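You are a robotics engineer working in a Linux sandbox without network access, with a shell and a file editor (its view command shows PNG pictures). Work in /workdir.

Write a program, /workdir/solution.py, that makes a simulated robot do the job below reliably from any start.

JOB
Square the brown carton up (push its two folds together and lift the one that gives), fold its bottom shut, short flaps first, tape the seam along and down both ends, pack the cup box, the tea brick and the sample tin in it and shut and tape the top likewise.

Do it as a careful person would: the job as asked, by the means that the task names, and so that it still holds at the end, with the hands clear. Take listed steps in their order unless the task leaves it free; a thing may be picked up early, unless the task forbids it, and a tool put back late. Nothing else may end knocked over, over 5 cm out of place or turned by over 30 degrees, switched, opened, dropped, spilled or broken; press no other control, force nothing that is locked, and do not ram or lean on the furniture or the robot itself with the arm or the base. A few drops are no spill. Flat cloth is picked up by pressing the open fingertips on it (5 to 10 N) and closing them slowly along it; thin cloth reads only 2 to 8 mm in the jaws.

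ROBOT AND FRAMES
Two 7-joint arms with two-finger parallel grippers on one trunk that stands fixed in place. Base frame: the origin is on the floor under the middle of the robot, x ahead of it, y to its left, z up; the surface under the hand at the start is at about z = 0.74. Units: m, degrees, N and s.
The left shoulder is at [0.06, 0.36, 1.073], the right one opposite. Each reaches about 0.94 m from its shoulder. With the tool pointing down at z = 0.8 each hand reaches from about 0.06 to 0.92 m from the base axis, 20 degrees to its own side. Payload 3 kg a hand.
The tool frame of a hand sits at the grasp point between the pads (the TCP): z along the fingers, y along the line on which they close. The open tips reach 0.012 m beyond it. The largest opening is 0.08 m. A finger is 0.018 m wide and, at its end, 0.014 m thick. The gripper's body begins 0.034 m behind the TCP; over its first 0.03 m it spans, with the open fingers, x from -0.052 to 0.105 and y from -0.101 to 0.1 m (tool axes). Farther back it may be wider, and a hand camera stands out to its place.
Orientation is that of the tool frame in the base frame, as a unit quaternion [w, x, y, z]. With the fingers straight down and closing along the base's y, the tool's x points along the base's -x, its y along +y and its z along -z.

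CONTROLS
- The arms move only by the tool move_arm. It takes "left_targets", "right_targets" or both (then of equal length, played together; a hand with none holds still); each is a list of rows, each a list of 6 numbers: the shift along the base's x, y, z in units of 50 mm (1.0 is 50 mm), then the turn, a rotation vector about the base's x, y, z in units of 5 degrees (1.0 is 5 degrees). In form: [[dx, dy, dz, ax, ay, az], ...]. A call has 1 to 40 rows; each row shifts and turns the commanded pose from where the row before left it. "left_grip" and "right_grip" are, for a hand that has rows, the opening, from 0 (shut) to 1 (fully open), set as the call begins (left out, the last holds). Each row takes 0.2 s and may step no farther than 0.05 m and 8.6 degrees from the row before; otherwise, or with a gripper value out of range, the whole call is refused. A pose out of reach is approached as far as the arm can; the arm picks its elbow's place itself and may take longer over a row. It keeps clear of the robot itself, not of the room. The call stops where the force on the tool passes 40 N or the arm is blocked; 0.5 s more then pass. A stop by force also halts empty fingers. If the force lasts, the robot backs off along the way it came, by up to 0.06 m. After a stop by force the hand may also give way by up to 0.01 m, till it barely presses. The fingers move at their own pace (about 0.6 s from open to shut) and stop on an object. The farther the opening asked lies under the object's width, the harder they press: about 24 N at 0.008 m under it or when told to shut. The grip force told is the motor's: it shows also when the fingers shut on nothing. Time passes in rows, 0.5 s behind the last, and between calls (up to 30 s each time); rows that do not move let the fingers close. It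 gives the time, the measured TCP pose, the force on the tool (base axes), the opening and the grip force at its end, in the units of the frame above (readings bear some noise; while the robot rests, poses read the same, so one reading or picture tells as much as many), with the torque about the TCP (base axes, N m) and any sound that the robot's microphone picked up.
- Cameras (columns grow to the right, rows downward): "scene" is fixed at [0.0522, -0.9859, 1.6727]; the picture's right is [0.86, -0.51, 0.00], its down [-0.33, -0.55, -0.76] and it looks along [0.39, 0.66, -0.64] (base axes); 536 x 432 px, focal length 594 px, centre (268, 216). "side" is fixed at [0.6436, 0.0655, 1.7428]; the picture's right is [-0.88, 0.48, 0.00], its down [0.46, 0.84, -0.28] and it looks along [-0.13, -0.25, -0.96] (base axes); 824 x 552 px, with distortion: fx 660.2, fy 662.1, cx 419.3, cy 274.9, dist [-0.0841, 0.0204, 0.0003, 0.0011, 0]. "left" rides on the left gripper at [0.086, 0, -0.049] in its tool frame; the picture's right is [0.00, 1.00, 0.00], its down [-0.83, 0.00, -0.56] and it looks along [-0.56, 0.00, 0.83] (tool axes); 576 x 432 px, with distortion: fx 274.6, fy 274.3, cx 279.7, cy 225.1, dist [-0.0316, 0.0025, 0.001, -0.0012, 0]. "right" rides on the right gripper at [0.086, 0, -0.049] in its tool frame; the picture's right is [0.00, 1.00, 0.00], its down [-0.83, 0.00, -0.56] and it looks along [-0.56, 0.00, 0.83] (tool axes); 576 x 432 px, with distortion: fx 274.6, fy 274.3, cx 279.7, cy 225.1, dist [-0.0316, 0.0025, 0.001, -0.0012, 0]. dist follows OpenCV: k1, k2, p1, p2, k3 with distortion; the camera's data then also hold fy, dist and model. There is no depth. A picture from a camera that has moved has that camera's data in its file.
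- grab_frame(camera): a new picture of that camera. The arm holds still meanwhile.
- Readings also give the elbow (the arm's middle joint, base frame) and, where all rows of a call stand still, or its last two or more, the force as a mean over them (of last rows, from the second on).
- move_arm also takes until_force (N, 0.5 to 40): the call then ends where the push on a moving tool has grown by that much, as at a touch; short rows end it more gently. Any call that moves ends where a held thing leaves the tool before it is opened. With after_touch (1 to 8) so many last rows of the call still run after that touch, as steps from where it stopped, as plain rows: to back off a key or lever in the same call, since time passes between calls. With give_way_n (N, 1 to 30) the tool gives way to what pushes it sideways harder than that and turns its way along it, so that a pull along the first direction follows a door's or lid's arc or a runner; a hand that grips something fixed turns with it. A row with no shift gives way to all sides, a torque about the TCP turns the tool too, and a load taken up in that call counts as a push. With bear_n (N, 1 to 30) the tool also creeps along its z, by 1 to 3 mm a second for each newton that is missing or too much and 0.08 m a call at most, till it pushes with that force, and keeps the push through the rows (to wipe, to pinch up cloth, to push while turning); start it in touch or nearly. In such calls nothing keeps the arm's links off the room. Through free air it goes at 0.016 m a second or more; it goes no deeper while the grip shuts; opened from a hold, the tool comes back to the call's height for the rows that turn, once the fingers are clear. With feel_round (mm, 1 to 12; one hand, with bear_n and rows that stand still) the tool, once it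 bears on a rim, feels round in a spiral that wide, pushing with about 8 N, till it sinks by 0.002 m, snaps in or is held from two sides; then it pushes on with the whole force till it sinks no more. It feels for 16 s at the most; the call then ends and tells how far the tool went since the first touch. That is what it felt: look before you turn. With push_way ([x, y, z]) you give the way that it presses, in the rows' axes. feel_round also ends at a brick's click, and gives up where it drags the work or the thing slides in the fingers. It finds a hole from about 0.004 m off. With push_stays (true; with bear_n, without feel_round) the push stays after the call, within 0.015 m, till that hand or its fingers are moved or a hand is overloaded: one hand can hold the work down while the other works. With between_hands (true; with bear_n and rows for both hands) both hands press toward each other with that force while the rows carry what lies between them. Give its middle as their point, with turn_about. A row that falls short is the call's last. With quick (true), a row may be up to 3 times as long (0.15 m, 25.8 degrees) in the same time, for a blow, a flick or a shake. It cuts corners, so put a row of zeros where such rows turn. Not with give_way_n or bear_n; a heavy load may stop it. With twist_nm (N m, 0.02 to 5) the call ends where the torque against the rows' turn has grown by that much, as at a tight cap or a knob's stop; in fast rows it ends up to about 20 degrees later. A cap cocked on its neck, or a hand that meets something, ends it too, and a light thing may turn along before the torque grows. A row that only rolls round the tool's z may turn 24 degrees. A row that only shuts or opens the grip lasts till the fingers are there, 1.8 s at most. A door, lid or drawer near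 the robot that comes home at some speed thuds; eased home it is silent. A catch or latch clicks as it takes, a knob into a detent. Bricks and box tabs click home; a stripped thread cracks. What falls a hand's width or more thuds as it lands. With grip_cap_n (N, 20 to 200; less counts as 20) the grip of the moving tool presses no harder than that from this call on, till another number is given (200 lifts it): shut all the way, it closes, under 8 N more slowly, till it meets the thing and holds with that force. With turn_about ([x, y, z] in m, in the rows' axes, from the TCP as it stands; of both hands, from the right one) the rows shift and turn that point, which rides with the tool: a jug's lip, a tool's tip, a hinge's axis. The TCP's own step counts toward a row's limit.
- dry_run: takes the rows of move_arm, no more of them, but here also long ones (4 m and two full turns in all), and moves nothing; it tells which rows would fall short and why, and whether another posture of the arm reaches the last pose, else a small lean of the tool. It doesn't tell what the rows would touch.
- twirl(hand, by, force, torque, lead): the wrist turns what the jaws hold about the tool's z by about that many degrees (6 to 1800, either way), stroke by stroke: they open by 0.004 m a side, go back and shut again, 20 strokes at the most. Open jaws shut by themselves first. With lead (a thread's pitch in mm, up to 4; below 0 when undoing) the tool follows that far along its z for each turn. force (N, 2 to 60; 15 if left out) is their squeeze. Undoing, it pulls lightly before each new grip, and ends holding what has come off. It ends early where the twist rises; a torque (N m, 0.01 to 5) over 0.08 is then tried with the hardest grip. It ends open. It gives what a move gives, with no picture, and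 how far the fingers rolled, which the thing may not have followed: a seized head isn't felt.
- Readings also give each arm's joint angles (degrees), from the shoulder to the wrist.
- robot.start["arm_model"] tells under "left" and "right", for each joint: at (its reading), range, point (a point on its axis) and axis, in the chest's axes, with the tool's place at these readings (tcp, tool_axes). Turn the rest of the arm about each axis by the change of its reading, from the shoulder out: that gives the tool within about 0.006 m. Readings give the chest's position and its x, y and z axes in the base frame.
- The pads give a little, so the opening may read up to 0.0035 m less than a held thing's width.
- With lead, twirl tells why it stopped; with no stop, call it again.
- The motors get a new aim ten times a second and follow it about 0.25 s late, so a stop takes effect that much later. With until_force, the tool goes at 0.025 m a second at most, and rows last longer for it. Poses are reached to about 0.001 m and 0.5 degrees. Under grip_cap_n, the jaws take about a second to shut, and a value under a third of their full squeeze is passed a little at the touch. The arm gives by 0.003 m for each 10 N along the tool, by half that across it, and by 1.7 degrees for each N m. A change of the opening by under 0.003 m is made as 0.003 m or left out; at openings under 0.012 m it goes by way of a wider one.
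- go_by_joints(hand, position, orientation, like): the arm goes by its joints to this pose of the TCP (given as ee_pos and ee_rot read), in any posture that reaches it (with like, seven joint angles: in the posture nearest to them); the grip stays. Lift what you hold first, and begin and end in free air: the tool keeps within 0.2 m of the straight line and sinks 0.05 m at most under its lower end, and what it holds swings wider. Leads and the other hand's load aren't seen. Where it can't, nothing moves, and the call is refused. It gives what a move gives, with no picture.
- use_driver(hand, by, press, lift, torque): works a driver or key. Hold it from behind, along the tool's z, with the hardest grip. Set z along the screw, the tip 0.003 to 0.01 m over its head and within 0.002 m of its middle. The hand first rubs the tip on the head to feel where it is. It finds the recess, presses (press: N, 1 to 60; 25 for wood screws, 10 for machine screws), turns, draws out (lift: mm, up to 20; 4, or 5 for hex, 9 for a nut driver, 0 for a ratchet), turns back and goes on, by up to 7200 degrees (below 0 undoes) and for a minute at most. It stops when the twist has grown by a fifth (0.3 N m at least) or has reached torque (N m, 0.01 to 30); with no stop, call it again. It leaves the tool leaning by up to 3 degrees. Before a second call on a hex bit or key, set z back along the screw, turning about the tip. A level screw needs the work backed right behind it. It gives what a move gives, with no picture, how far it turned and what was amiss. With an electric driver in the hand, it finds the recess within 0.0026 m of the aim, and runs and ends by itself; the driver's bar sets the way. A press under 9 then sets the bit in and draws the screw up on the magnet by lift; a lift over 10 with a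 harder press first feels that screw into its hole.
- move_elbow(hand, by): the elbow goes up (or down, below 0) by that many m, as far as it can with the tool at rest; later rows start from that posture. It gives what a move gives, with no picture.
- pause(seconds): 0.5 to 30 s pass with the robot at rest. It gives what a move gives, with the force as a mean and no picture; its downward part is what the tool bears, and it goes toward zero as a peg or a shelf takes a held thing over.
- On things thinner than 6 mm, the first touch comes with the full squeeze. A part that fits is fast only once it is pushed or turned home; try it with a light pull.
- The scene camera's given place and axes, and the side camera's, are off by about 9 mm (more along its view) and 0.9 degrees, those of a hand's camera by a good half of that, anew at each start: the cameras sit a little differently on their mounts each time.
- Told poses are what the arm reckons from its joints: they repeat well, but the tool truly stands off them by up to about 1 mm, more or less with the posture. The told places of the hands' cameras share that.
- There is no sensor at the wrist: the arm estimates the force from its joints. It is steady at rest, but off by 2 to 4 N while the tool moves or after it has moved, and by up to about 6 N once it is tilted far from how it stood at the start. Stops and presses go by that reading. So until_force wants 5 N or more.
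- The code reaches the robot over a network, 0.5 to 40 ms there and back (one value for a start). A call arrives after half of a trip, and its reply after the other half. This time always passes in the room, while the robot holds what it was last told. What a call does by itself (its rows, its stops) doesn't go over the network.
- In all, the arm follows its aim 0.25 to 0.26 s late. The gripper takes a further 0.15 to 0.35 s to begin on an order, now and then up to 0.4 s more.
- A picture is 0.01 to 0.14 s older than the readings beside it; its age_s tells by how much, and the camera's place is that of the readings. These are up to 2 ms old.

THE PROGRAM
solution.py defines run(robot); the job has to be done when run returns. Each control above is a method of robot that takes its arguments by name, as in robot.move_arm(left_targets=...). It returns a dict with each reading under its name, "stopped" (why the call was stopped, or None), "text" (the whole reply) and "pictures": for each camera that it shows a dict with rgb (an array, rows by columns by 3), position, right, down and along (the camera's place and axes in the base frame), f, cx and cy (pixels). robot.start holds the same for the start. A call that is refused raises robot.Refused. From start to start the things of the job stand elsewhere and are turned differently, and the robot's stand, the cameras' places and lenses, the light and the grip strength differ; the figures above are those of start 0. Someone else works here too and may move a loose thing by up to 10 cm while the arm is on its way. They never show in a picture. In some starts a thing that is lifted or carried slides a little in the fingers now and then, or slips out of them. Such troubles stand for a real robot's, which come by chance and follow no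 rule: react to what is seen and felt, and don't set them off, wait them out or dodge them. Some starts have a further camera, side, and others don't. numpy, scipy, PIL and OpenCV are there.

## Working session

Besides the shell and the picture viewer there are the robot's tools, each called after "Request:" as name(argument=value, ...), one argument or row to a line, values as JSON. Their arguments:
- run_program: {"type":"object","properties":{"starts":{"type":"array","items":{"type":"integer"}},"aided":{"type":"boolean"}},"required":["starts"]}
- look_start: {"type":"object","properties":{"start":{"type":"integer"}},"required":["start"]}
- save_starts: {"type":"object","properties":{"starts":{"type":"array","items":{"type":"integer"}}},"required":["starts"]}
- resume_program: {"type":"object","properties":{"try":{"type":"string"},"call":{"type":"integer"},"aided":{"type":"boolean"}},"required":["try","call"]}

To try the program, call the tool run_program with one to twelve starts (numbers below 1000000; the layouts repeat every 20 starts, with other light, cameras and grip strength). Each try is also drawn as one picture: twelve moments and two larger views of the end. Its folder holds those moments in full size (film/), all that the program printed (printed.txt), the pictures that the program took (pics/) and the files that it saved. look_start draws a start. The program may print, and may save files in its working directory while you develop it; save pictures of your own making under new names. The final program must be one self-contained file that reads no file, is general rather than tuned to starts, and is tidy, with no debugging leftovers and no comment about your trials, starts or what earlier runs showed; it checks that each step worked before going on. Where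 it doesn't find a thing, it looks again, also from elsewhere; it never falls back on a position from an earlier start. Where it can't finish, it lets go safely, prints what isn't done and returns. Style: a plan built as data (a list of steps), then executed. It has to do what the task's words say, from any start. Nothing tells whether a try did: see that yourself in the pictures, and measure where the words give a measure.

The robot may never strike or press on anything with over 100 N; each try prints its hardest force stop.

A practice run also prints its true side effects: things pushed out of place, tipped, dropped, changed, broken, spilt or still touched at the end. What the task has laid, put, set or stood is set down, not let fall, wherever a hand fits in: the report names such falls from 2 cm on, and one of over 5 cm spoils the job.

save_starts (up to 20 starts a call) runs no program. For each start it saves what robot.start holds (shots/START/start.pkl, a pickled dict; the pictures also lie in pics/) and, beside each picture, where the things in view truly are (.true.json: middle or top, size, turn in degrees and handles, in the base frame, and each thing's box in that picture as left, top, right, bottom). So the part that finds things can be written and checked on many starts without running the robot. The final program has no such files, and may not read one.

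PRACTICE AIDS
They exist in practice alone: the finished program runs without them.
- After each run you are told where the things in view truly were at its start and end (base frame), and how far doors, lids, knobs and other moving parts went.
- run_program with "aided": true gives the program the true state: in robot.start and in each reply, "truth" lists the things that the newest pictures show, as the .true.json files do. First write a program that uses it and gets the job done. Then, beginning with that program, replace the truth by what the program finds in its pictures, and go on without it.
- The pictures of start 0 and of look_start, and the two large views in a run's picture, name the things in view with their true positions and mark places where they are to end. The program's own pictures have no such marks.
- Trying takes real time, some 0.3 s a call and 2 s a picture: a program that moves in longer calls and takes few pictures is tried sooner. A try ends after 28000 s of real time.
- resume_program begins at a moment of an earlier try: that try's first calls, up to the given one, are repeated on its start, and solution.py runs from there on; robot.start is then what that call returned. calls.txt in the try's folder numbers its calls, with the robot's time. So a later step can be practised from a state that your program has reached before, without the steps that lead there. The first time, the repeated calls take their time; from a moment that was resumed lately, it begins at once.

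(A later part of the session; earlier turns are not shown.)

```bash
cd /workdir; cat src/e_layout.py src/g_main.py
```

```text
# ------------------------------------------------------------------------- sharing out the table

# Rectangles (xs, ys) around a spot, which the carton and the hands sweep low over the table.
WORK_ZONE = [((-0.13, 0.18), (-0.27, 0.235)), ((-0.035, 0.035), (0, 0.285))]
TAPING_ZONE = [((-0.1, 0.22), (-0.18, 0.12))]
FLAT_FROM_WORK = vec(0, -0.047, 0)  # squaring up brings the carton's middle back by this

# The outermost low points of an open hand, in its own frame.
HAND_POINTS = np.vstack([block((-0.009, 0.009), (-0.05, -0.036, 0.036, 0.05), (0.012,)),
                         block((-0.025, 0.025), (-0.101, -0.07, 0.07, 0.101), (-0.036,)),
                         block((0.105,), (-0.02, 0.02), (-0.034,)), block((-0.052,), (-0.02, 0.02), (-0.047,))])


def cover(polygons):
    return paint(GRID.shape[:2], polygons, GRID[0, 0]) > 0


def ground_plans(things):
    return cover([part for thing in things for part in thing.parts(whole=True)])


def look_up(chart, points):
    return ndimage.map_coordinates(chart, np.moveaxis((points[..., :2] - GRID[0, 0]) / CELL, -1, 0),
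                                   order=1, mode='nearest')


def rectangles(zone, place=np.zeros(3), yaw=0):
    return [block(xs, ys, (0,)) @ turn(Z, yaw).T + place for xs, ys in zone]


def overlap(chart, polygons):
    """For each cell, the area in which the polygons, put there, would overlap the chart's cells."""
    reach = int(np.abs(np.vstack(polygons)[:, :2]).max() / CELL) + 2
    kernel = paint((2 * reach + 1,) * 2, polygons, -reach * CELL).astype(np.float32)
    return np.round(cv2.filter2D(chart.astype(np.float32), -1, kernel, borderType=cv2.BORDER_REPLICATE)) * CELL ** 2


class Table:
    """What stands on the table and stays there."""

    def __init__(self, bare):
        labels, _ = ndimage.label(~bare)
        bare = bare | (np.bincount(labels.ravel())[labels] < 25)
        self.edge = float(np.median(GRID[bare.argmax(axis=0), 0, 0][bare.any(axis=0)]))
        self.taken = ~bare & (GRID[..., 0] > self.edge + 0.015)
        slope = 1.4 * CELL * ndimage.distance_transform_edt(self.taken)
        self.heights = np.where(self.taken, np.maximum(slope, 0.055), 0)

    def clash(self, place, rot, others):
        """How deep an open hand in this pose would reach into anything."""
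        heights = self.heights
        for part in [part for thing in others for part in thing.parts(whole=True)]:
            heights = np.maximum(heights, cover([part]) * (part[:, 2].max() - TABLE))
        points = HAND_POINTS @ rot.T + place
        return max(0, (look_up(ndimage.maximum_filter(heights, 3), points) - (points[:, 2] - TABLE)).max())

    def drag_way(self, flat, goal, others):
        """Poses (x, y, yaw) that lead the flat carton to its goal with the most room on the way."""
        taken = self.taken | ground_plans(others)
        room = CELL * (ndimage.distance_transform_edt(~taken) - ndimage.distance_transform_edt(taken))
        rim = np.array([complex(x, y) for x in np.linspace(-0.17, 0.17, 18) for y in np.linspace(-0.125, 0.125, 13)
                        if abs(x) > 0.169 or abs(y) > 0.124])
        start = vec(flat.x, flat.y, flat.yaw)
        whole = vec(goal.x - flat.x, goal.y - flat.y, wrap(goal.yaw - flat.yaw))
        ways = []
        for share, dx, dy, turns in itertools.product((0, 0.5, 1), (0, -0.03, -0.06, -0.09), (0, -0.04, 0.04),
                                                      ((0, 1), (0.5, 0.5), (0, 0), (1, 1))):
            stops = [start, *(start + whole * (share, share, done) + (dx, dy, 0) for done in turns), start + whole]
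            steps = [int(np.abs((b - a) / (0.012, 0.012, 4)).max()) + 1 for a, b in zip(stops, stops[1:])]
            way = np.vstack([start] + [np.linspace(a, b, n + 1)[1:] for a, b, n in zip(stops, stops[1:], steps)])
            points = (way[:, :1] + 1j * way[:, 1:2]) + rim * np.exp(1j * np.radians(way[:, 2:]))
            tight = np.maximum(0.015 - look_up(room, np.dstack([points.real, points.imag])).min(axis=1), 0)
            overhang = max(0, max(self.edge + 0.08, 0.37) - way[:, 0].min())
            ways.append((len(way) + 100 * tight.sum() + 3000 * (tight.max() + overhang), way))
        return min(ways, key=lambda entry: entry[0])[1]


@dataclass
class Layout:
    work: np.ndarray                # where the carton is folded, rolled and packed
    taping: np.ndarray
    flat: Thing                     # the flat carton, lying ready
    needed: np.ndarray              # the cells that the goods have to keep off


def parking_place(table, needed, thing, others):
    """The thing, moved to the nearest place off the needed cells where fingers fit round it; or None."""
    def fingers(other):
        return [((-0.016, 0.016), (-other.size[1] / 2 - 0.028, other.size[1] / 2 + 0.028))]

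    body = [((-thing.size[0] / 2 - 0.008, thing.size[0] / 2 + 0.008), (-thing.size[1] / 2 - 0.006, thing.size[1] / 2 + 0.006))]
    solid = table.taken | ground_plans(others)
    reserved = cover([part for other in others if other.size and not (needed & ground_plans([other])).any()
                      for part in rectangles(fingers(other), other.place, other.yaw)])
    barred = solid | needed | reserved | (GRID[..., 0] < table.edge + 0.01)
    crowded = ndimage.gaussian_filter(solid.astype(np.float32), 0.03 / CELL)
    options = []
    for yaw in (0, 90):
        fits = (overlap(barred, rectangles(body, yaw=yaw)) + overlap(solid, rectangles(fingers(thing), yaw=yaw)) == 0)
        fits &= (np.abs(GRID[..., 0] - 0.55) < 0.2) & (np.abs(GRID[..., 1] - 0.22) < 0.2)
        cost = np.where(fits, np.linalg.norm(GRID - thing.place[:2], axis=2) + 0.1 * crowded, np.inf)
        cell = np.unravel_index(cost.argmin(), cost.shape)
        options.append((cost[cell] + abs(wrap(yaw - thing.yaw, 180)) / 3000, thing.moved(GRID[cell], yaw)))
    cost, parked = min(options, key=lambda option: option[0])
    return parked if cost < np.inf else None


def in_the_way(things, needed):
    """Names of the goods that lie on needed cells, the largest first."""
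    return [name for name in GOODS if (needed & ground_plans([things[name]])).any()]


def lay_out(table, things):
    """Chooses the spots for the work: within easy reach, clear of what stays, with few goods to move."""
    x, y = GRID[..., 0], GRID[..., 1]
    fixed = table.taken | ground_plans([things['tape gun']])
    cost = 3000 * overlap(fixed, rectangles(WORK_ZONE)) + 30 * np.abs(x - 0.5) + 8 * np.abs(y + 0.05)
    cost += sum(0.3 * (overlap(ground_plans([things[name]]), rectangles(WORK_ZONE)) > 0) for name in GOODS)
    cost[(x < max(0.42, table.edge + 0.12)) | (x > 0.54) | (y < -0.2) | (y > 0.06)] = np.inf
    while cost.min() < np.inf:
        work = vec(*GRID[np.unravel_index(cost.argmin(), cost.shape)], TABLE)
        cost[near(work, 0.015)] = np.inf
        flat = things['carton'].moved(work + FLAT_FROM_WORK, -90)
        way = table.drag_way(things['carton'], flat, [things['tape gun']])
        swept = ndimage.binary_dilation(ground_plans([flat.moved(pose, pose[2]) for pose in way]), iterations=3)
        needed = swept | cover(rectangles(WORK_ZONE, work))
        trial = dict(things)
        for name in in_the_way(things, needed):
            trial[name] = parking_place(table, needed, trial.pop(name), [t for t in trial.values() if t])
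        if all(trial.values()):
            cost = 3000 * overlap(table.taken, rectangles(TAPING_ZONE)) + 30 * np.abs(x - 0.46) + 8 * np.abs(y + 0.1)
            cost[(x < max(0.4, table.edge + 0.1)) | (np.abs(y - work[1] + 0.01) > 0.05)] = np.inf
            return Layout(work, vec(*GRID[np.unravel_index(cost.argmin(), cost.shape)], TABLE), flat, needed)
    raise Failed('the table has no room for the work')


# ------------------------------------------------------------------------------------- the plan


@dataclass
class Step:
    text: str
    action: callable
    details: dict = field(default_factory=dict)
    tries: int = 1


PLAN = [
    Step('survey the table', survey),
    Step('make room for the carton', park_goods, tries=6),
    Step('lay the flat carton ready', lay_ready),
    Step('square the carton up', square_up),
    Step('stand it bottom up', roll, dict(way=1, half=OUTER[0] / 2, heights=(0.0735, 0.1255), grasp=(-0.015, 0.04),
                                          lean=45, result=box(*OUTER, HIGH, short=0, long=0))),
    Step('fold the short bottom flaps', fold_short_bottom),
    Step('turn its seam away from the robot', swing_round),
    Step('fold the long bottom flaps', fold_long, dict(hinge=HIGH, start=0)),
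    Step('set it for taping', twist, dict(spot='taping', yaw=30, height=HIGH, result=box(*OUTER, HIGH, long=50))),
    Step('tape the bottom', tape, dict(height=HIGH), tries=4),
    Step('set it straight', twist, dict(spot='work', yaw=0, height=HIGH, result=box(*OUTER, HIGH + 0.002))),
    Step('roll it onto its end', roll, dict(way=-1, half=OUTER[1] / 2, heights=(0.092, 0.104), grasp=(-0.005, 0.048),
                                            result=box(HIGH + 0.002, OUTER[1], OUTER[0]))),
    Step('roll it upright', roll, dict(way=-1, half=OUTER[1] / 2, heights=(0.104, 0.092), grasp=(-0.012, 0.035),
                                       result=box(*OUTER, LOW, short=0, long=0))),
    Step('open its top', splay),
    Step('pack the cup box', pack, dict(name='cup box', along=0.038, camera=180), tries=4),
    Step('pack the sample tin', pack, dict(name='sample tin', along=-0.046, camera=0), tries=4),
    Step('pack the tea brick', pack, dict(name='tea brick', along=0.0, camera=90), tries=4),
    Step('fold the short top flaps', fold_short_top),
    Step('fold the long top flaps', fold_long, dict(hinge=LOW, start=-60)),
    Step('set it for taping', twist, dict(spot='taping', yaw=30, height=LOW, result=box(*OUTER, LOW, long=40))),
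    Step('tape the top', tape, dict(height=LOW), tries=4),
]


def withdraw(job):
    """Opens the hands and lifts them clear."""
    arms = job.arms
    for hand in HANDS:
        try:
            arms.grip(hand, 0.08)
            arms.go(hand, at_height(arms.aim[hand][0], max(arms.aim[hand][0][2], 1.05)))
        except Failed:
            pass


def run(robot):
    job = Job(Arms(robot))
    for index, step in enumerate(PLAN):
        for _ in range(step.tries):
            try:
                step.action(job, **step.details)
                break
            except Failed as trouble:
                print(f'{step.text}: {trouble}')
                withdraw(job)
        else:
            print('Not done:', '; '.join(left.text for left in PLAN[index:]))
            return
    print('All steps are done.')
```

```bash
cd /workdir; cat src/c_view.py src/d_find.py
```

```text
# ------------------------------------------------------------------------------------- cameras

CAMERA_PLACE = vec(0.086, 0, -0.049)
CAMERA_AXES = np.column_stack([Y, unit([-0.826, 0, -0.5636]), unit([-0.5636, 0, 0.826])])
FINGERTIPS = np.array([[-0.0073, -0.0493, 0.006], [-0.0073, 0.0493, 0.006]])
FINGER_HULL = [(x, y, z) for x in (-0.013, 0.013)
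               for y, z in ((-0.004, 0.015), (0.017, 0.015), (-0.004, -0.04), (0.04, -0.04))]

# A colour is a stretch in the plane of log(R/G) and log(B/G), the tolerance around it,
# and its range of log(G), all relative to the grey of the table.
COLOURS = {
    'table': ((0, 0), (0, 0), 0.07, -0.75, 0.33),
    'card': ((0.21, -0.31), (0.33, -0.50), 0.16, -2.0, 0.6),
    'tape': ((0.38, -0.66), (0.50, -0.85), 0.14, -1.5, 0.6),
    'red': ((0.65, -0.08), (1.1, -0.08), 0.25, -1.8, 0.4),
    'blue': ((-0.25, 0.35), (-0.65, 0.7), 0.2, -2.0, 0.3),
    'green': ((-0.35, -0.24), (-0.7, -0.3), 0.17, -2.0, 0.1),
    'cream': ((0.05, -0.18), (0.11, -0.21), 0.09, -0.5, 1.0),
}


def aim_camera(eye, target, down):
    """Hand pose that puts its camera at `eye`, looking at `target`, with `down` toward the fingers."""
    along = unit(target - eye)
    down = unit(down - along * (down @ along))
    rot = np.column_stack([np.cross(down, along), down, along]) @ CAMERA_AXES.T
    return eye - rot @ CAMERA_PLACE, rot


class View:
    """An undistorted picture of a hand camera, and the place it was taken from."""

    def __init__(self, picture, opening):
        self.lens = np.array([[picture['f'], 0, picture['cx']],
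                              [0, picture.get('fy', picture['f']), picture['cy']], [0, 0, 1]])
        raw = np.ascontiguousarray(picture['rgb'])
        self.rgb = cv2.undistort(raw, self.lens, np.array(picture.get('dist', np.zeros(5)), float))
        self.told_eye = np.array(picture['position'], float)
        self.told_axes = Rotation.from_matrix(
            np.column_stack([picture['right'], picture['down'], picture['along']])).as_matrix()
        self.correct(np.zeros(6))
        self.clear = np.full(raw.shape[:2], 1, np.uint8)
        self.opening = opening
        self.tint = self.light = None

    def correct(self, error):
        """Applies the camera's mounting error: a shift and a rotation vector in its own axes."""
        self.eye = self.told_eye + self.told_axes @ error[:3]
        self.axes = self.told_axes @ Rotation.from_rotvec(error[3:]).as_matrix()
        return self

    def develop(self, error, grey):
        """Corrects the place, takes the colours relative to the table's grey and masks the fingers."""
        self.correct(error)
        level = np.log(cv2.GaussianBlur(self.rgb.astype(np.float32), (0, 0), 0.7) + 8) - grey.astype(np.float32)
        self.light = level[..., 1]
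        self.tint = np.dstack([level[..., 0] - self.light, level[..., 2] - self.light])
        for side in (1, -1):
            finger = [(x, side * (self.opening / 2 + y), z) for x, y, z in FINGER_HULL]
            self.hide(self.from_hand(np.array(finger)))
        return self

    def hide(self, points):
        cv2.fillConvexPoly(self.clear, cv2.convexHull(self.project(points).astype(np.int32)), 0)

    def colour(self, name):
        """How much each pixel is of one of the COLOURS, from 0 to 1."""
        first, last, tolerance, darkest, brightest = COLOURS[name]
        span = np.subtract(last, first).astype(np.float32)
        offset = self.tint - np.float32(first)
        along = np.clip(offset @ span / (span @ span + 1e-9), 0, 1)
        miss = np.linalg.norm(offset - along[..., None] * span, axis=2) / tolerance
        lit = np.minimum(self.light - darkest, brightest - self.light) / 0.1
        return np.clip(1.5 - miss, 0, 1) * np.clip(0.5 + lit, 0, 1)

    def mask(self, colours):
        """Where the first of these colours is, and the others close by it."""
        main = self.colour(colours[0])
        near = cv2.dilate(main, np.ones((21, 21), np.uint8))
        return np.max([main] + [np.minimum(self.colour(name), near) for name in colours[1:]], axis=0)

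    def sample(self, image, points):
        """Values of `image` at the points' pixels, and whether these are in view."""
        pixels = self.project(points).astype(np.float32).reshape(-1, points.shape[-2], 2)
        values = cv2.remap(image, pixels, None, cv2.INTER_LINEAR)
        seen = cv2.remap(self.clear, pixels, None, cv2.INTER_NEAREST)
        return values.reshape(points.shape[:-1]), seen.reshape(points.shape[:-1]) > 0

    def from_hand(self, points):
        """Base coordinates of points given in the frame of the hand that carries the camera."""
        return self.told_eye + (points - CAMERA_PLACE) @ CAMERA_AXES @ self.told_axes.T

    def project(self, points):
        p = (np.asarray(points) - self.eye) @ self.axes @ self.lens.T
        return p[..., :2] / np.maximum(p[..., 2:], 1e-3)

    def rays(self, pixels):
        pixels = np.asarray(pixels, float)
        return np.insert(pixels, 2, 1, axis=-1) @ np.linalg.inv(self.lens).T @ self.axes.T

    def on_plane(self, pixels, z):
        rays = self.rays(pixels)
        return self.eye + rays * (z - self.eye[2]) / np.minimum(rays[..., 2:], -1e-3)


def table_grey(views):
    """The logarithm of the table's colour as one camera sees it."""
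    levels = []
    for view in views:
        pixels = np.dstack(np.meshgrid(np.arange(0, view.rgb.shape[1], 4), np.arange(0, 300, 4)))
        level = np.log(view.rgb[pixels[..., 1], pixels[..., 0]] + 8.0)
        spot = view.on_plane(pixels, TABLE)
        middle = (np.abs(spot[..., 0] - 0.48) < 0.14) & (np.abs(spot[..., 1] + 0.1) < 0.5)
        levels.append(level[middle & (np.ptp(level, axis=2) < 0.25)])
    return np.median(np.vstack(levels), axis=0)


def fingertip_pixels(views):
    """Centres of the two black fingertips, which alone stay dark in all of the views."""
    grey = np.max([cv2.cvtColor(v.rgb, cv2.COLOR_RGB2GRAY) for v in views], axis=0)
    centres = []
    for col, row in views[0].project(views[0].from_hand(FINGERTIPS)).astype(int):
        top, left = max(row - 70, 0), max(col - 70, 0)
        window = grey[top:row + 70, left:col + 70]
        dark = window < 0.55 * np.percentile(window, 6) + 0.45 * np.percentile(window, 45)
        labels, count = ndimage.label(ndimage.binary_opening(dark, iterations=4))
        sizes = ndimage.sum_labels(dark, labels, range(1, count + 1))
        centres.append(vec(*ndimage.center_of_mass(labels == 1 + np.argmax(sizes))[::-1]) + (left, top))
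    return np.array(centres)


def mounting_error(views):
    """The camera's error on its mount, from the fingertips and from features seen in several views."""
    sift = cv2.SIFT_create(contrastThreshold=0.02, enable_precise_upscale=True)
    features = [sift.detectAndCompute(cv2.cvtColor(v.rgb, cv2.COLOR_RGB2GRAY), None) for v in views]
    pairs = []
    for (a, (keys_a, desc_a)), (b, (keys_b, desc_b)) in itertools.combinations(zip(views, features), 2):
        good = [m for m, n in cv2.BFMatcher().knnMatch(desc_a, desc_b, k=2) if m.distance < 0.8 * n.distance]
        pix_a = np.array([keys_a[m.queryIdx].pt for m in good]).reshape(-1, 2)
        pix_b = np.array([keys_b[m.trainIdx].pt for m in good]).reshape(-1, 2)
        moved = np.linalg.norm(pix_a - pix_b, axis=1) > 4
        pairs.append((a, b, pix_a[moved], pix_b[moved]))
    tips = fingertip_pixels(views)
    spread = vec(0.004, 0.004, 0.004, 0.008, 0.008, 0.008)

    def epipolar_misses():
        out = []
        for a, b, pix_a, pix_b in pairs:
            base, ray_a, ray_b = b.eye - a.eye, a.rays(pix_a), b.rays(pix_b)
            line_a, line_b = np.cross(ray_b, base) @ a.axes, np.cross(base, ray_a) @ b.axes
            norm = np.sqrt((line_a[:, :2] ** 2 + line_b[:, :2] ** 2).sum(1))
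            out.append((np.cross(base, ray_a) * ray_b).sum(1) / norm * a.lens[0, 0])
        return np.concatenate(out)

    def residuals(scaled, keep, gate):
        for view in views:
            view.correct(scaled * spread)
        misses = epipolar_misses()[keep]
        softened = misses / np.sqrt(1 + (3 * misses / gate) ** 2)
        tip_misses = views[0].project(views[0].from_hand(FINGERTIPS)) - tips
        return np.r_[softened, 3 * tip_misses.ravel(), 0.5 * scaled]

    scaled = np.zeros(6)
    for gate in (15, 5, 2):
        keep = np.abs(epipolar_misses()) < gate
        scaled = optimize.least_squares(residuals, scaled, args=(keep, gate)).x
    return scaled * spread


# ----------------------------------------------------------------------------- shapes of things

LENGTH, WIDTH = 0.204, 0.144        # of the carton, between the middles of its walls
WALL, FLAP, CARD = 0.111, 0.071, 0.0035
GOODS = {'cup box': (0.1, 0.054, 0.044), 'tea brick': (0.09, 0.052, 0.026), 'sample tin': (0.055, 0.055, 0.044)}
GUN_ROLL = vec(-0.106, 0.0605, 0)   # the gun's frame: roller at 0, x toward the nose, y up in use


def block(xs, ys, zs):
    return np.array(list(itertools.product(xs, ys, zs)), float)


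def cylinder(radius, zs, centre=(0, 0)):
    return np.array([(centre[0] + radius * cos(a), centre[1] + radius * sin(a), z)
                     for a in range(0, 360, 15) for z in zs])


@dataclass
class Thing:
    """Something on the table. `form(*joints)` lists its convex parts, in its own frame."""
    form: callable
    colours: tuple
    period: int = 360               # its looks repeat after this turn
    joints: tuple = ()
    slack: tuple = ()               # how far each joint may be from its expected value
    bulk: tuple = ()                # further parts, which are not of its colours
    size: tuple = ()
    x: float = 0.0
    y: float = 0.0
    yaw: float = 0.0
    quality: float = 0.0

    @property
    def place(self):
        return vec(self.x, self.y, TABLE)

    def parts(self, whole=False):
        rot = turn(Z, self.yaw)
        return [part @ rot.T + self.place for part in [*self.form(*self.joints), *(self.bulk if whole else ())]]

    def moved(self, place, yaw):
        return replace(self, x=place[0], y=place[1], yaw=yaw)


def flat_carton():
    """The flat carton. Its x points to the fold that gives, its y to the top flaps."""
    parts = [block((-0.1695, 0.1695), (-0.0555, 0.0555), (0.002, 0.011)),
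             block((-0.1673, 0.1673), (-0.125, 0.125), (0.002, 0.011))]
    for part in parts:
        part[1::2, 2] += 0.02 * part[1::2, 0]
    return Thing(lambda: parts, ('card',), 180)


def lying_tube(angle=87):
    """The squared carton on its front wall, open along x. `angle` is how far its side walls have risen."""
    def form(angle):
        lean = vec(0, -cos(angle), sin(angle)) * WIDTH
        front = block((-0.125, 0.125), (-LENGTH / 2 - 0.001, LENGTH / 2 + 0.001), (0,)) - lean * Y / 2
        return [np.vstack([front, front + lean + Z * CARD])]
    return Thing(form, ('card',), 360, (angle,), (15,))


def box(length, width, height, short=None, long=None):
    """The carton as a box. Its upper flaps, if given, lean inward from upright by these angles."""
    def form(shear, *angles):
        parts = [block((-length / 2, length / 2), (-width / 2, width / 2), (0, height))]
        for out, angle in zip((Y, -Y, X, -X), angles):
            along = np.cross(Z, out)
            hinge = out * (LENGTH if out[0] else WIDTH) / 2 + Z * (height - (0.004 if out[0] else 0))
            tip = hinge + FLAP * (Z * cos(angle) - out * sin(angle))
            half = along * ((WIDTH if out[0] else LENGTH) / 2 - 0.004)
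            parts.append(np.array([hinge + half, hinge - half, tip + half, tip - half]))
        return [part + np.outer(part[:, 1], X) * sin(shear) for part in parts]

    angles = (() if long is None else (long, long)) + (() if short is None else (short, short))
    return Thing(form, ('card', 'tape'), 180, (0, *angles), (3, *[20] * len(angles)))


def good(name, size):
    """One of the goods, lying so that it has this length, width and height."""
    length, width, height = size
    if name != 'sample tin':
        body = block((-length / 2, length / 2), (-width / 2, width / 2), (0, height))
    elif length == width:
        body = cylinder(width / 2, (0, height))
    else:
        body = cylinder(height / 2, (-width / 2, width / 2)) @ turn(X, 90).T + Z * height / 2
    colours = {'sample tin': ('green', 'cream'), 'cup box': ('blue',), 'tea brick': ('cream',)}[name]
    return Thing(lambda: [body], colours, 180, size=size)


def gun(side=1):
    """The red parts of the tape gun, handle and hub. With side -1 it lies on its other side."""
    parts = [block((-0.294, -0.165), (0.0234, 0.0446), (0.0165, 0.0435)), cylinder(0.0363, (0.0543,), GUN_ROLL)]
    rest = np.vstack([cylinder(0.056, (0, 0.058), GUN_ROLL), cylinder(0.014, (0, 0.058)),
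                      block((-0.18, -0.01), (0.015, 0.04), (0, 0.058))])
    return Thing(lambda: [part * (1, side, 1) for part in parts], ('red',), bulk=(rest * (1, side, 1),))


# ------------------------------------------------------------------------------- finding things

CELL = 0.004
GRID = np.dstack(np.meshgrid(np.arange(0.12, 0.96, CELL), np.arange(-0.9, 0.7, CELL), indexing='ij'))


def near(place, radius):
    return np.linalg.norm(GRID - place[:2], axis=2) < radius


def paint(shape, polygons, origin):
    """A map of that shape on which the convex hulls of the polygons are set."""
    image = np.zeros(shape, np.uint8)
    for points in polygons:
        cells = (np.asarray(points)[:, :2] - origin)[:, ::-1] / CELL
        cv2.fillConvexPoly(image, cv2.convexHull(np.round(cells * 8).astype(np.int32)), 1, shift=3)
    return image


def plan_view(views, images, z):
    """The mean of the views' images on the level plane at z, and how many of them see each cell."""
    samples = [view.sample(image, np.insert(GRID, 2, z, axis=2)) for view, image in zip(views, images)]
    count = sum(seen.astype(np.float32) for _, seen in samples)
    return sum(values * seen for values, seen in samples) / np.maximum(count, 1), count


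def guesses(views, masks, thing, allowed, count=3):
    """The likeliest poses of the thing, by matching its ground plan to the views."""
    heights = np.vstack(thing.form(*thing.joints))[:, 2]
    seen, _ = plan_view(views, masks, TABLE + min(heights.max(), 0.05))
    reach = int(np.linalg.norm(np.vstack(thing.form(*thing.joints))[:, :2], axis=1).max() / CELL) + 6
    best, best_yaw = np.full(seen.shape, -1.0), np.zeros(seen.shape)
    for yaw in range(0, thing.period, 6):
        inside = paint((2 * reach + 1,) * 2, thing.moved((0, 0), yaw).parts(), -reach * CELL)
        around = cv2.dilate(inside, np.ones((9, 9), np.uint8)) - inside
        kernel = inside / inside.sum() - 0.6 * around / around.sum()
        score = cv2.filter2D(seen, -1, kernel, borderType=cv2.BORDER_CONSTANT)
        best_yaw[score > best] = yaw
        best = np.maximum(best, score)
    best[~allowed] = -1
    poses = []
    while len(poses) < count and best.max() > 0.15:
        cell = np.unravel_index(best.argmax(), best.shape)
        poses.append(thing.moved(GRID[cell], best_yaw[cell]))
        best[np.linalg.norm(GRID - GRID[cell], axis=2) < 0.025] = -1
    return poses


def outline(view, parts):
    """Points on the silhouette, as weights on the parts' corners, and its outward normals there."""
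    corners = view.project(np.vstack(parts))
    starts = np.cumsum([0] + [len(part) for part in parts])
    hulls = [a + cv2.convexHull(corners[a:b].astype(np.float32), returnPoints=False).ravel()
             for a, b in zip(starts, starts[1:])]
    weights, normals = [], []
    for hull in hulls:
        others = [corners[other].astype(np.float32) for other in hulls if other is not hull]
        for a, b in zip(hull, np.roll(hull, -1)):
            edge = corners[b] - corners[a]
            normal = vec(edge[1], -edge[0]) / (np.linalg.norm(edge) + 1e-9)
            count = int(min(np.linalg.norm(edge) / 6 + 0.7, 40))
            for share in (np.arange(count) + 0.5) / max(count, 1):
                beyond = tuple(corners[a] + share * edge + 3 * normal)
                if all(cv2.pointPolygonTest(other, beyond, False) < 0 for other in others):
                    row = np.zeros(len(corners))
                    row[a], row[b] = 1 - share, share
                    weights.append(row)
                    normals.append(normal)
    return np.reshape(weights, (-1, len(corners))), np.reshape(normals, (-1, 2))


def edges(view, mask, parts, reach):
    """For the silhouette's points in view: weights, normals, the nearest edge's pixel, its contrast."""
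    weights, normals = outline(view, parts)
    pixels = view.project(weights @ np.vstack(parts))
    offsets = np.arange(-reach - 3, reach + 4)
    probes = (pixels[:, None] + normals[:, None] * offsets[:, None]).astype(np.float32)
    if not len(probes):
        return weights, normals, pixels, np.zeros(0)
    profile = cv2.remap(mask, probes, None, cv2.INTER_LINEAR)
    in_view = cv2.remap(view.clear, probes, None, cv2.INTER_NEAREST)[:, reach:reach + 7].all(axis=1)
    windows = np.lib.stride_tricks.sliding_window_view(profile, 7, axis=1)
    contrast = (windows[..., :3] - windows[..., 4:]).mean(axis=2)
    pick = np.argmax(contrast - 0.2 * np.abs(offsets[3:-3]) / reach, axis=1)
    rows = np.arange(len(pick))
    falls = np.maximum(-np.diff(windows[rows, pick], axis=1), 0)
    offset = pick - reach + falls @ np.arange(-2.5, 3) / (falls.sum(axis=1) + 1e-6)
    found = pixels + normals * offset[:, None]
    return weights[in_view], normals[in_view], found[in_view], contrast[rows, pick][in_view]


def fit(views, masks, thing):
    """Draws the thing's silhouette onto the edges in the views; its quality is the share that lies on one."""
    start = np.r_[thing.x, thing.y, thing.yaw, thing.joints]
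    scale = np.r_[0.03, 0.03, 15, thing.slack]

    def posed(change):
        x, y, yaw, *joints = start + change * scale
        return replace(thing, x=x, y=y, yaw=yaw, joints=tuple(joints))

    def misses(change, matches):
        corners = np.vstack(posed(change).parts())
        return np.concatenate([((view.project(weights @ corners) - found) * normals).sum(axis=1)
                               for view, (weights, normals, found, _) in zip(views, matches)])

    change = np.zeros(len(start))
    for reach in (20, 14, 9, 5, 3):
        matches = [edges(view, mask, posed(change).parts(), reach) for view, mask in zip(views, masks)]
        strong = np.concatenate([contrast for *_, contrast in matches]) > 0.35
        if strong.sum() < 8:
            return replace(thing, quality=0)
        change = optimize.least_squares(lambda c: np.r_[misses(c, matches)[strong], 2 * c], change,
                                        loss='soft_l1', f_scale=reach / 5, max_nfev=8).x
    on_edge = strong & (np.abs(misses(change, matches)) < 2.5)
    return replace(posed(change), quality=on_edge.sum() / (len(on_edge) + 5))


def locate(views, variants, allowed):
    """The variant and pose that suit the views best, with its origin on an allowed cell; or None."""
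    masks = [view.mask(variants[0].colours) for view in views]
    fits = [fit(views, masks, guess) for thing in variants for guess in guesses(views, masks, thing, allowed)]
    return max(fits, key=lambda thing: thing.quality, default=None)


def printed_end_first(views, flat):
    """The flat carton, turned so that its x points to the end that bears the red print."""
    spots = np.dstack(np.meshgrid(np.arange(0, 0.15, 0.002), np.arange(-0.03, 0.03, 0.002), 0.012)).reshape(1, -1, 3)

    def redness(yaw):
        samples = [view.sample(view.tint.sum(axis=2), spots @ turn(Z, yaw).T + flat.place) for view in views]
        values = np.concatenate([values[seen] for values, seen in samples])
        return np.percentile(values, 93) - np.median(values) if len(values) > 300 else 0.06

    return replace(flat, yaw=wrap(max((flat.yaw, flat.yaw + 180), key=redness)))


def bare_table(views, things):
    """The cells of the table that are empty but for these things."""
    looks = []
    for view in views:
        slope = np.hypot(*np.gradient(cv2.GaussianBlur(view.light, (0, 0), 1.0)))
        looks.append(cv2.GaussianBlur(view.colour('table'), (0, 0), 1.0) * np.clip(2 - slope / 0.03, 0, 1))
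        for part in [part for thing in things for part in thing.parts(whole=True)]:
            middle = part.mean(axis=0)
            view.hide(part + 0.008 * np.sign(part - middle))
    bare, count = plan_view(views, looks, TABLE)
    covered = paint(bare.shape, [part for thing in things for part in thing.parts(whole=True)], GRID[0, 0])
    distance = CELL * ndimage.distance_transform_edt(covered == 0)
    covered = (distance < 0.012) | (distance < 0.05) & (count < 2)
    bare = ndimage.binary_opening((bare > 0.55) & (count > 0) | covered, np.ones((5, 5)))
    labels, _ = ndimage.label(bare)
    return labels == np.bincount(labels[bare]).argmax()
```

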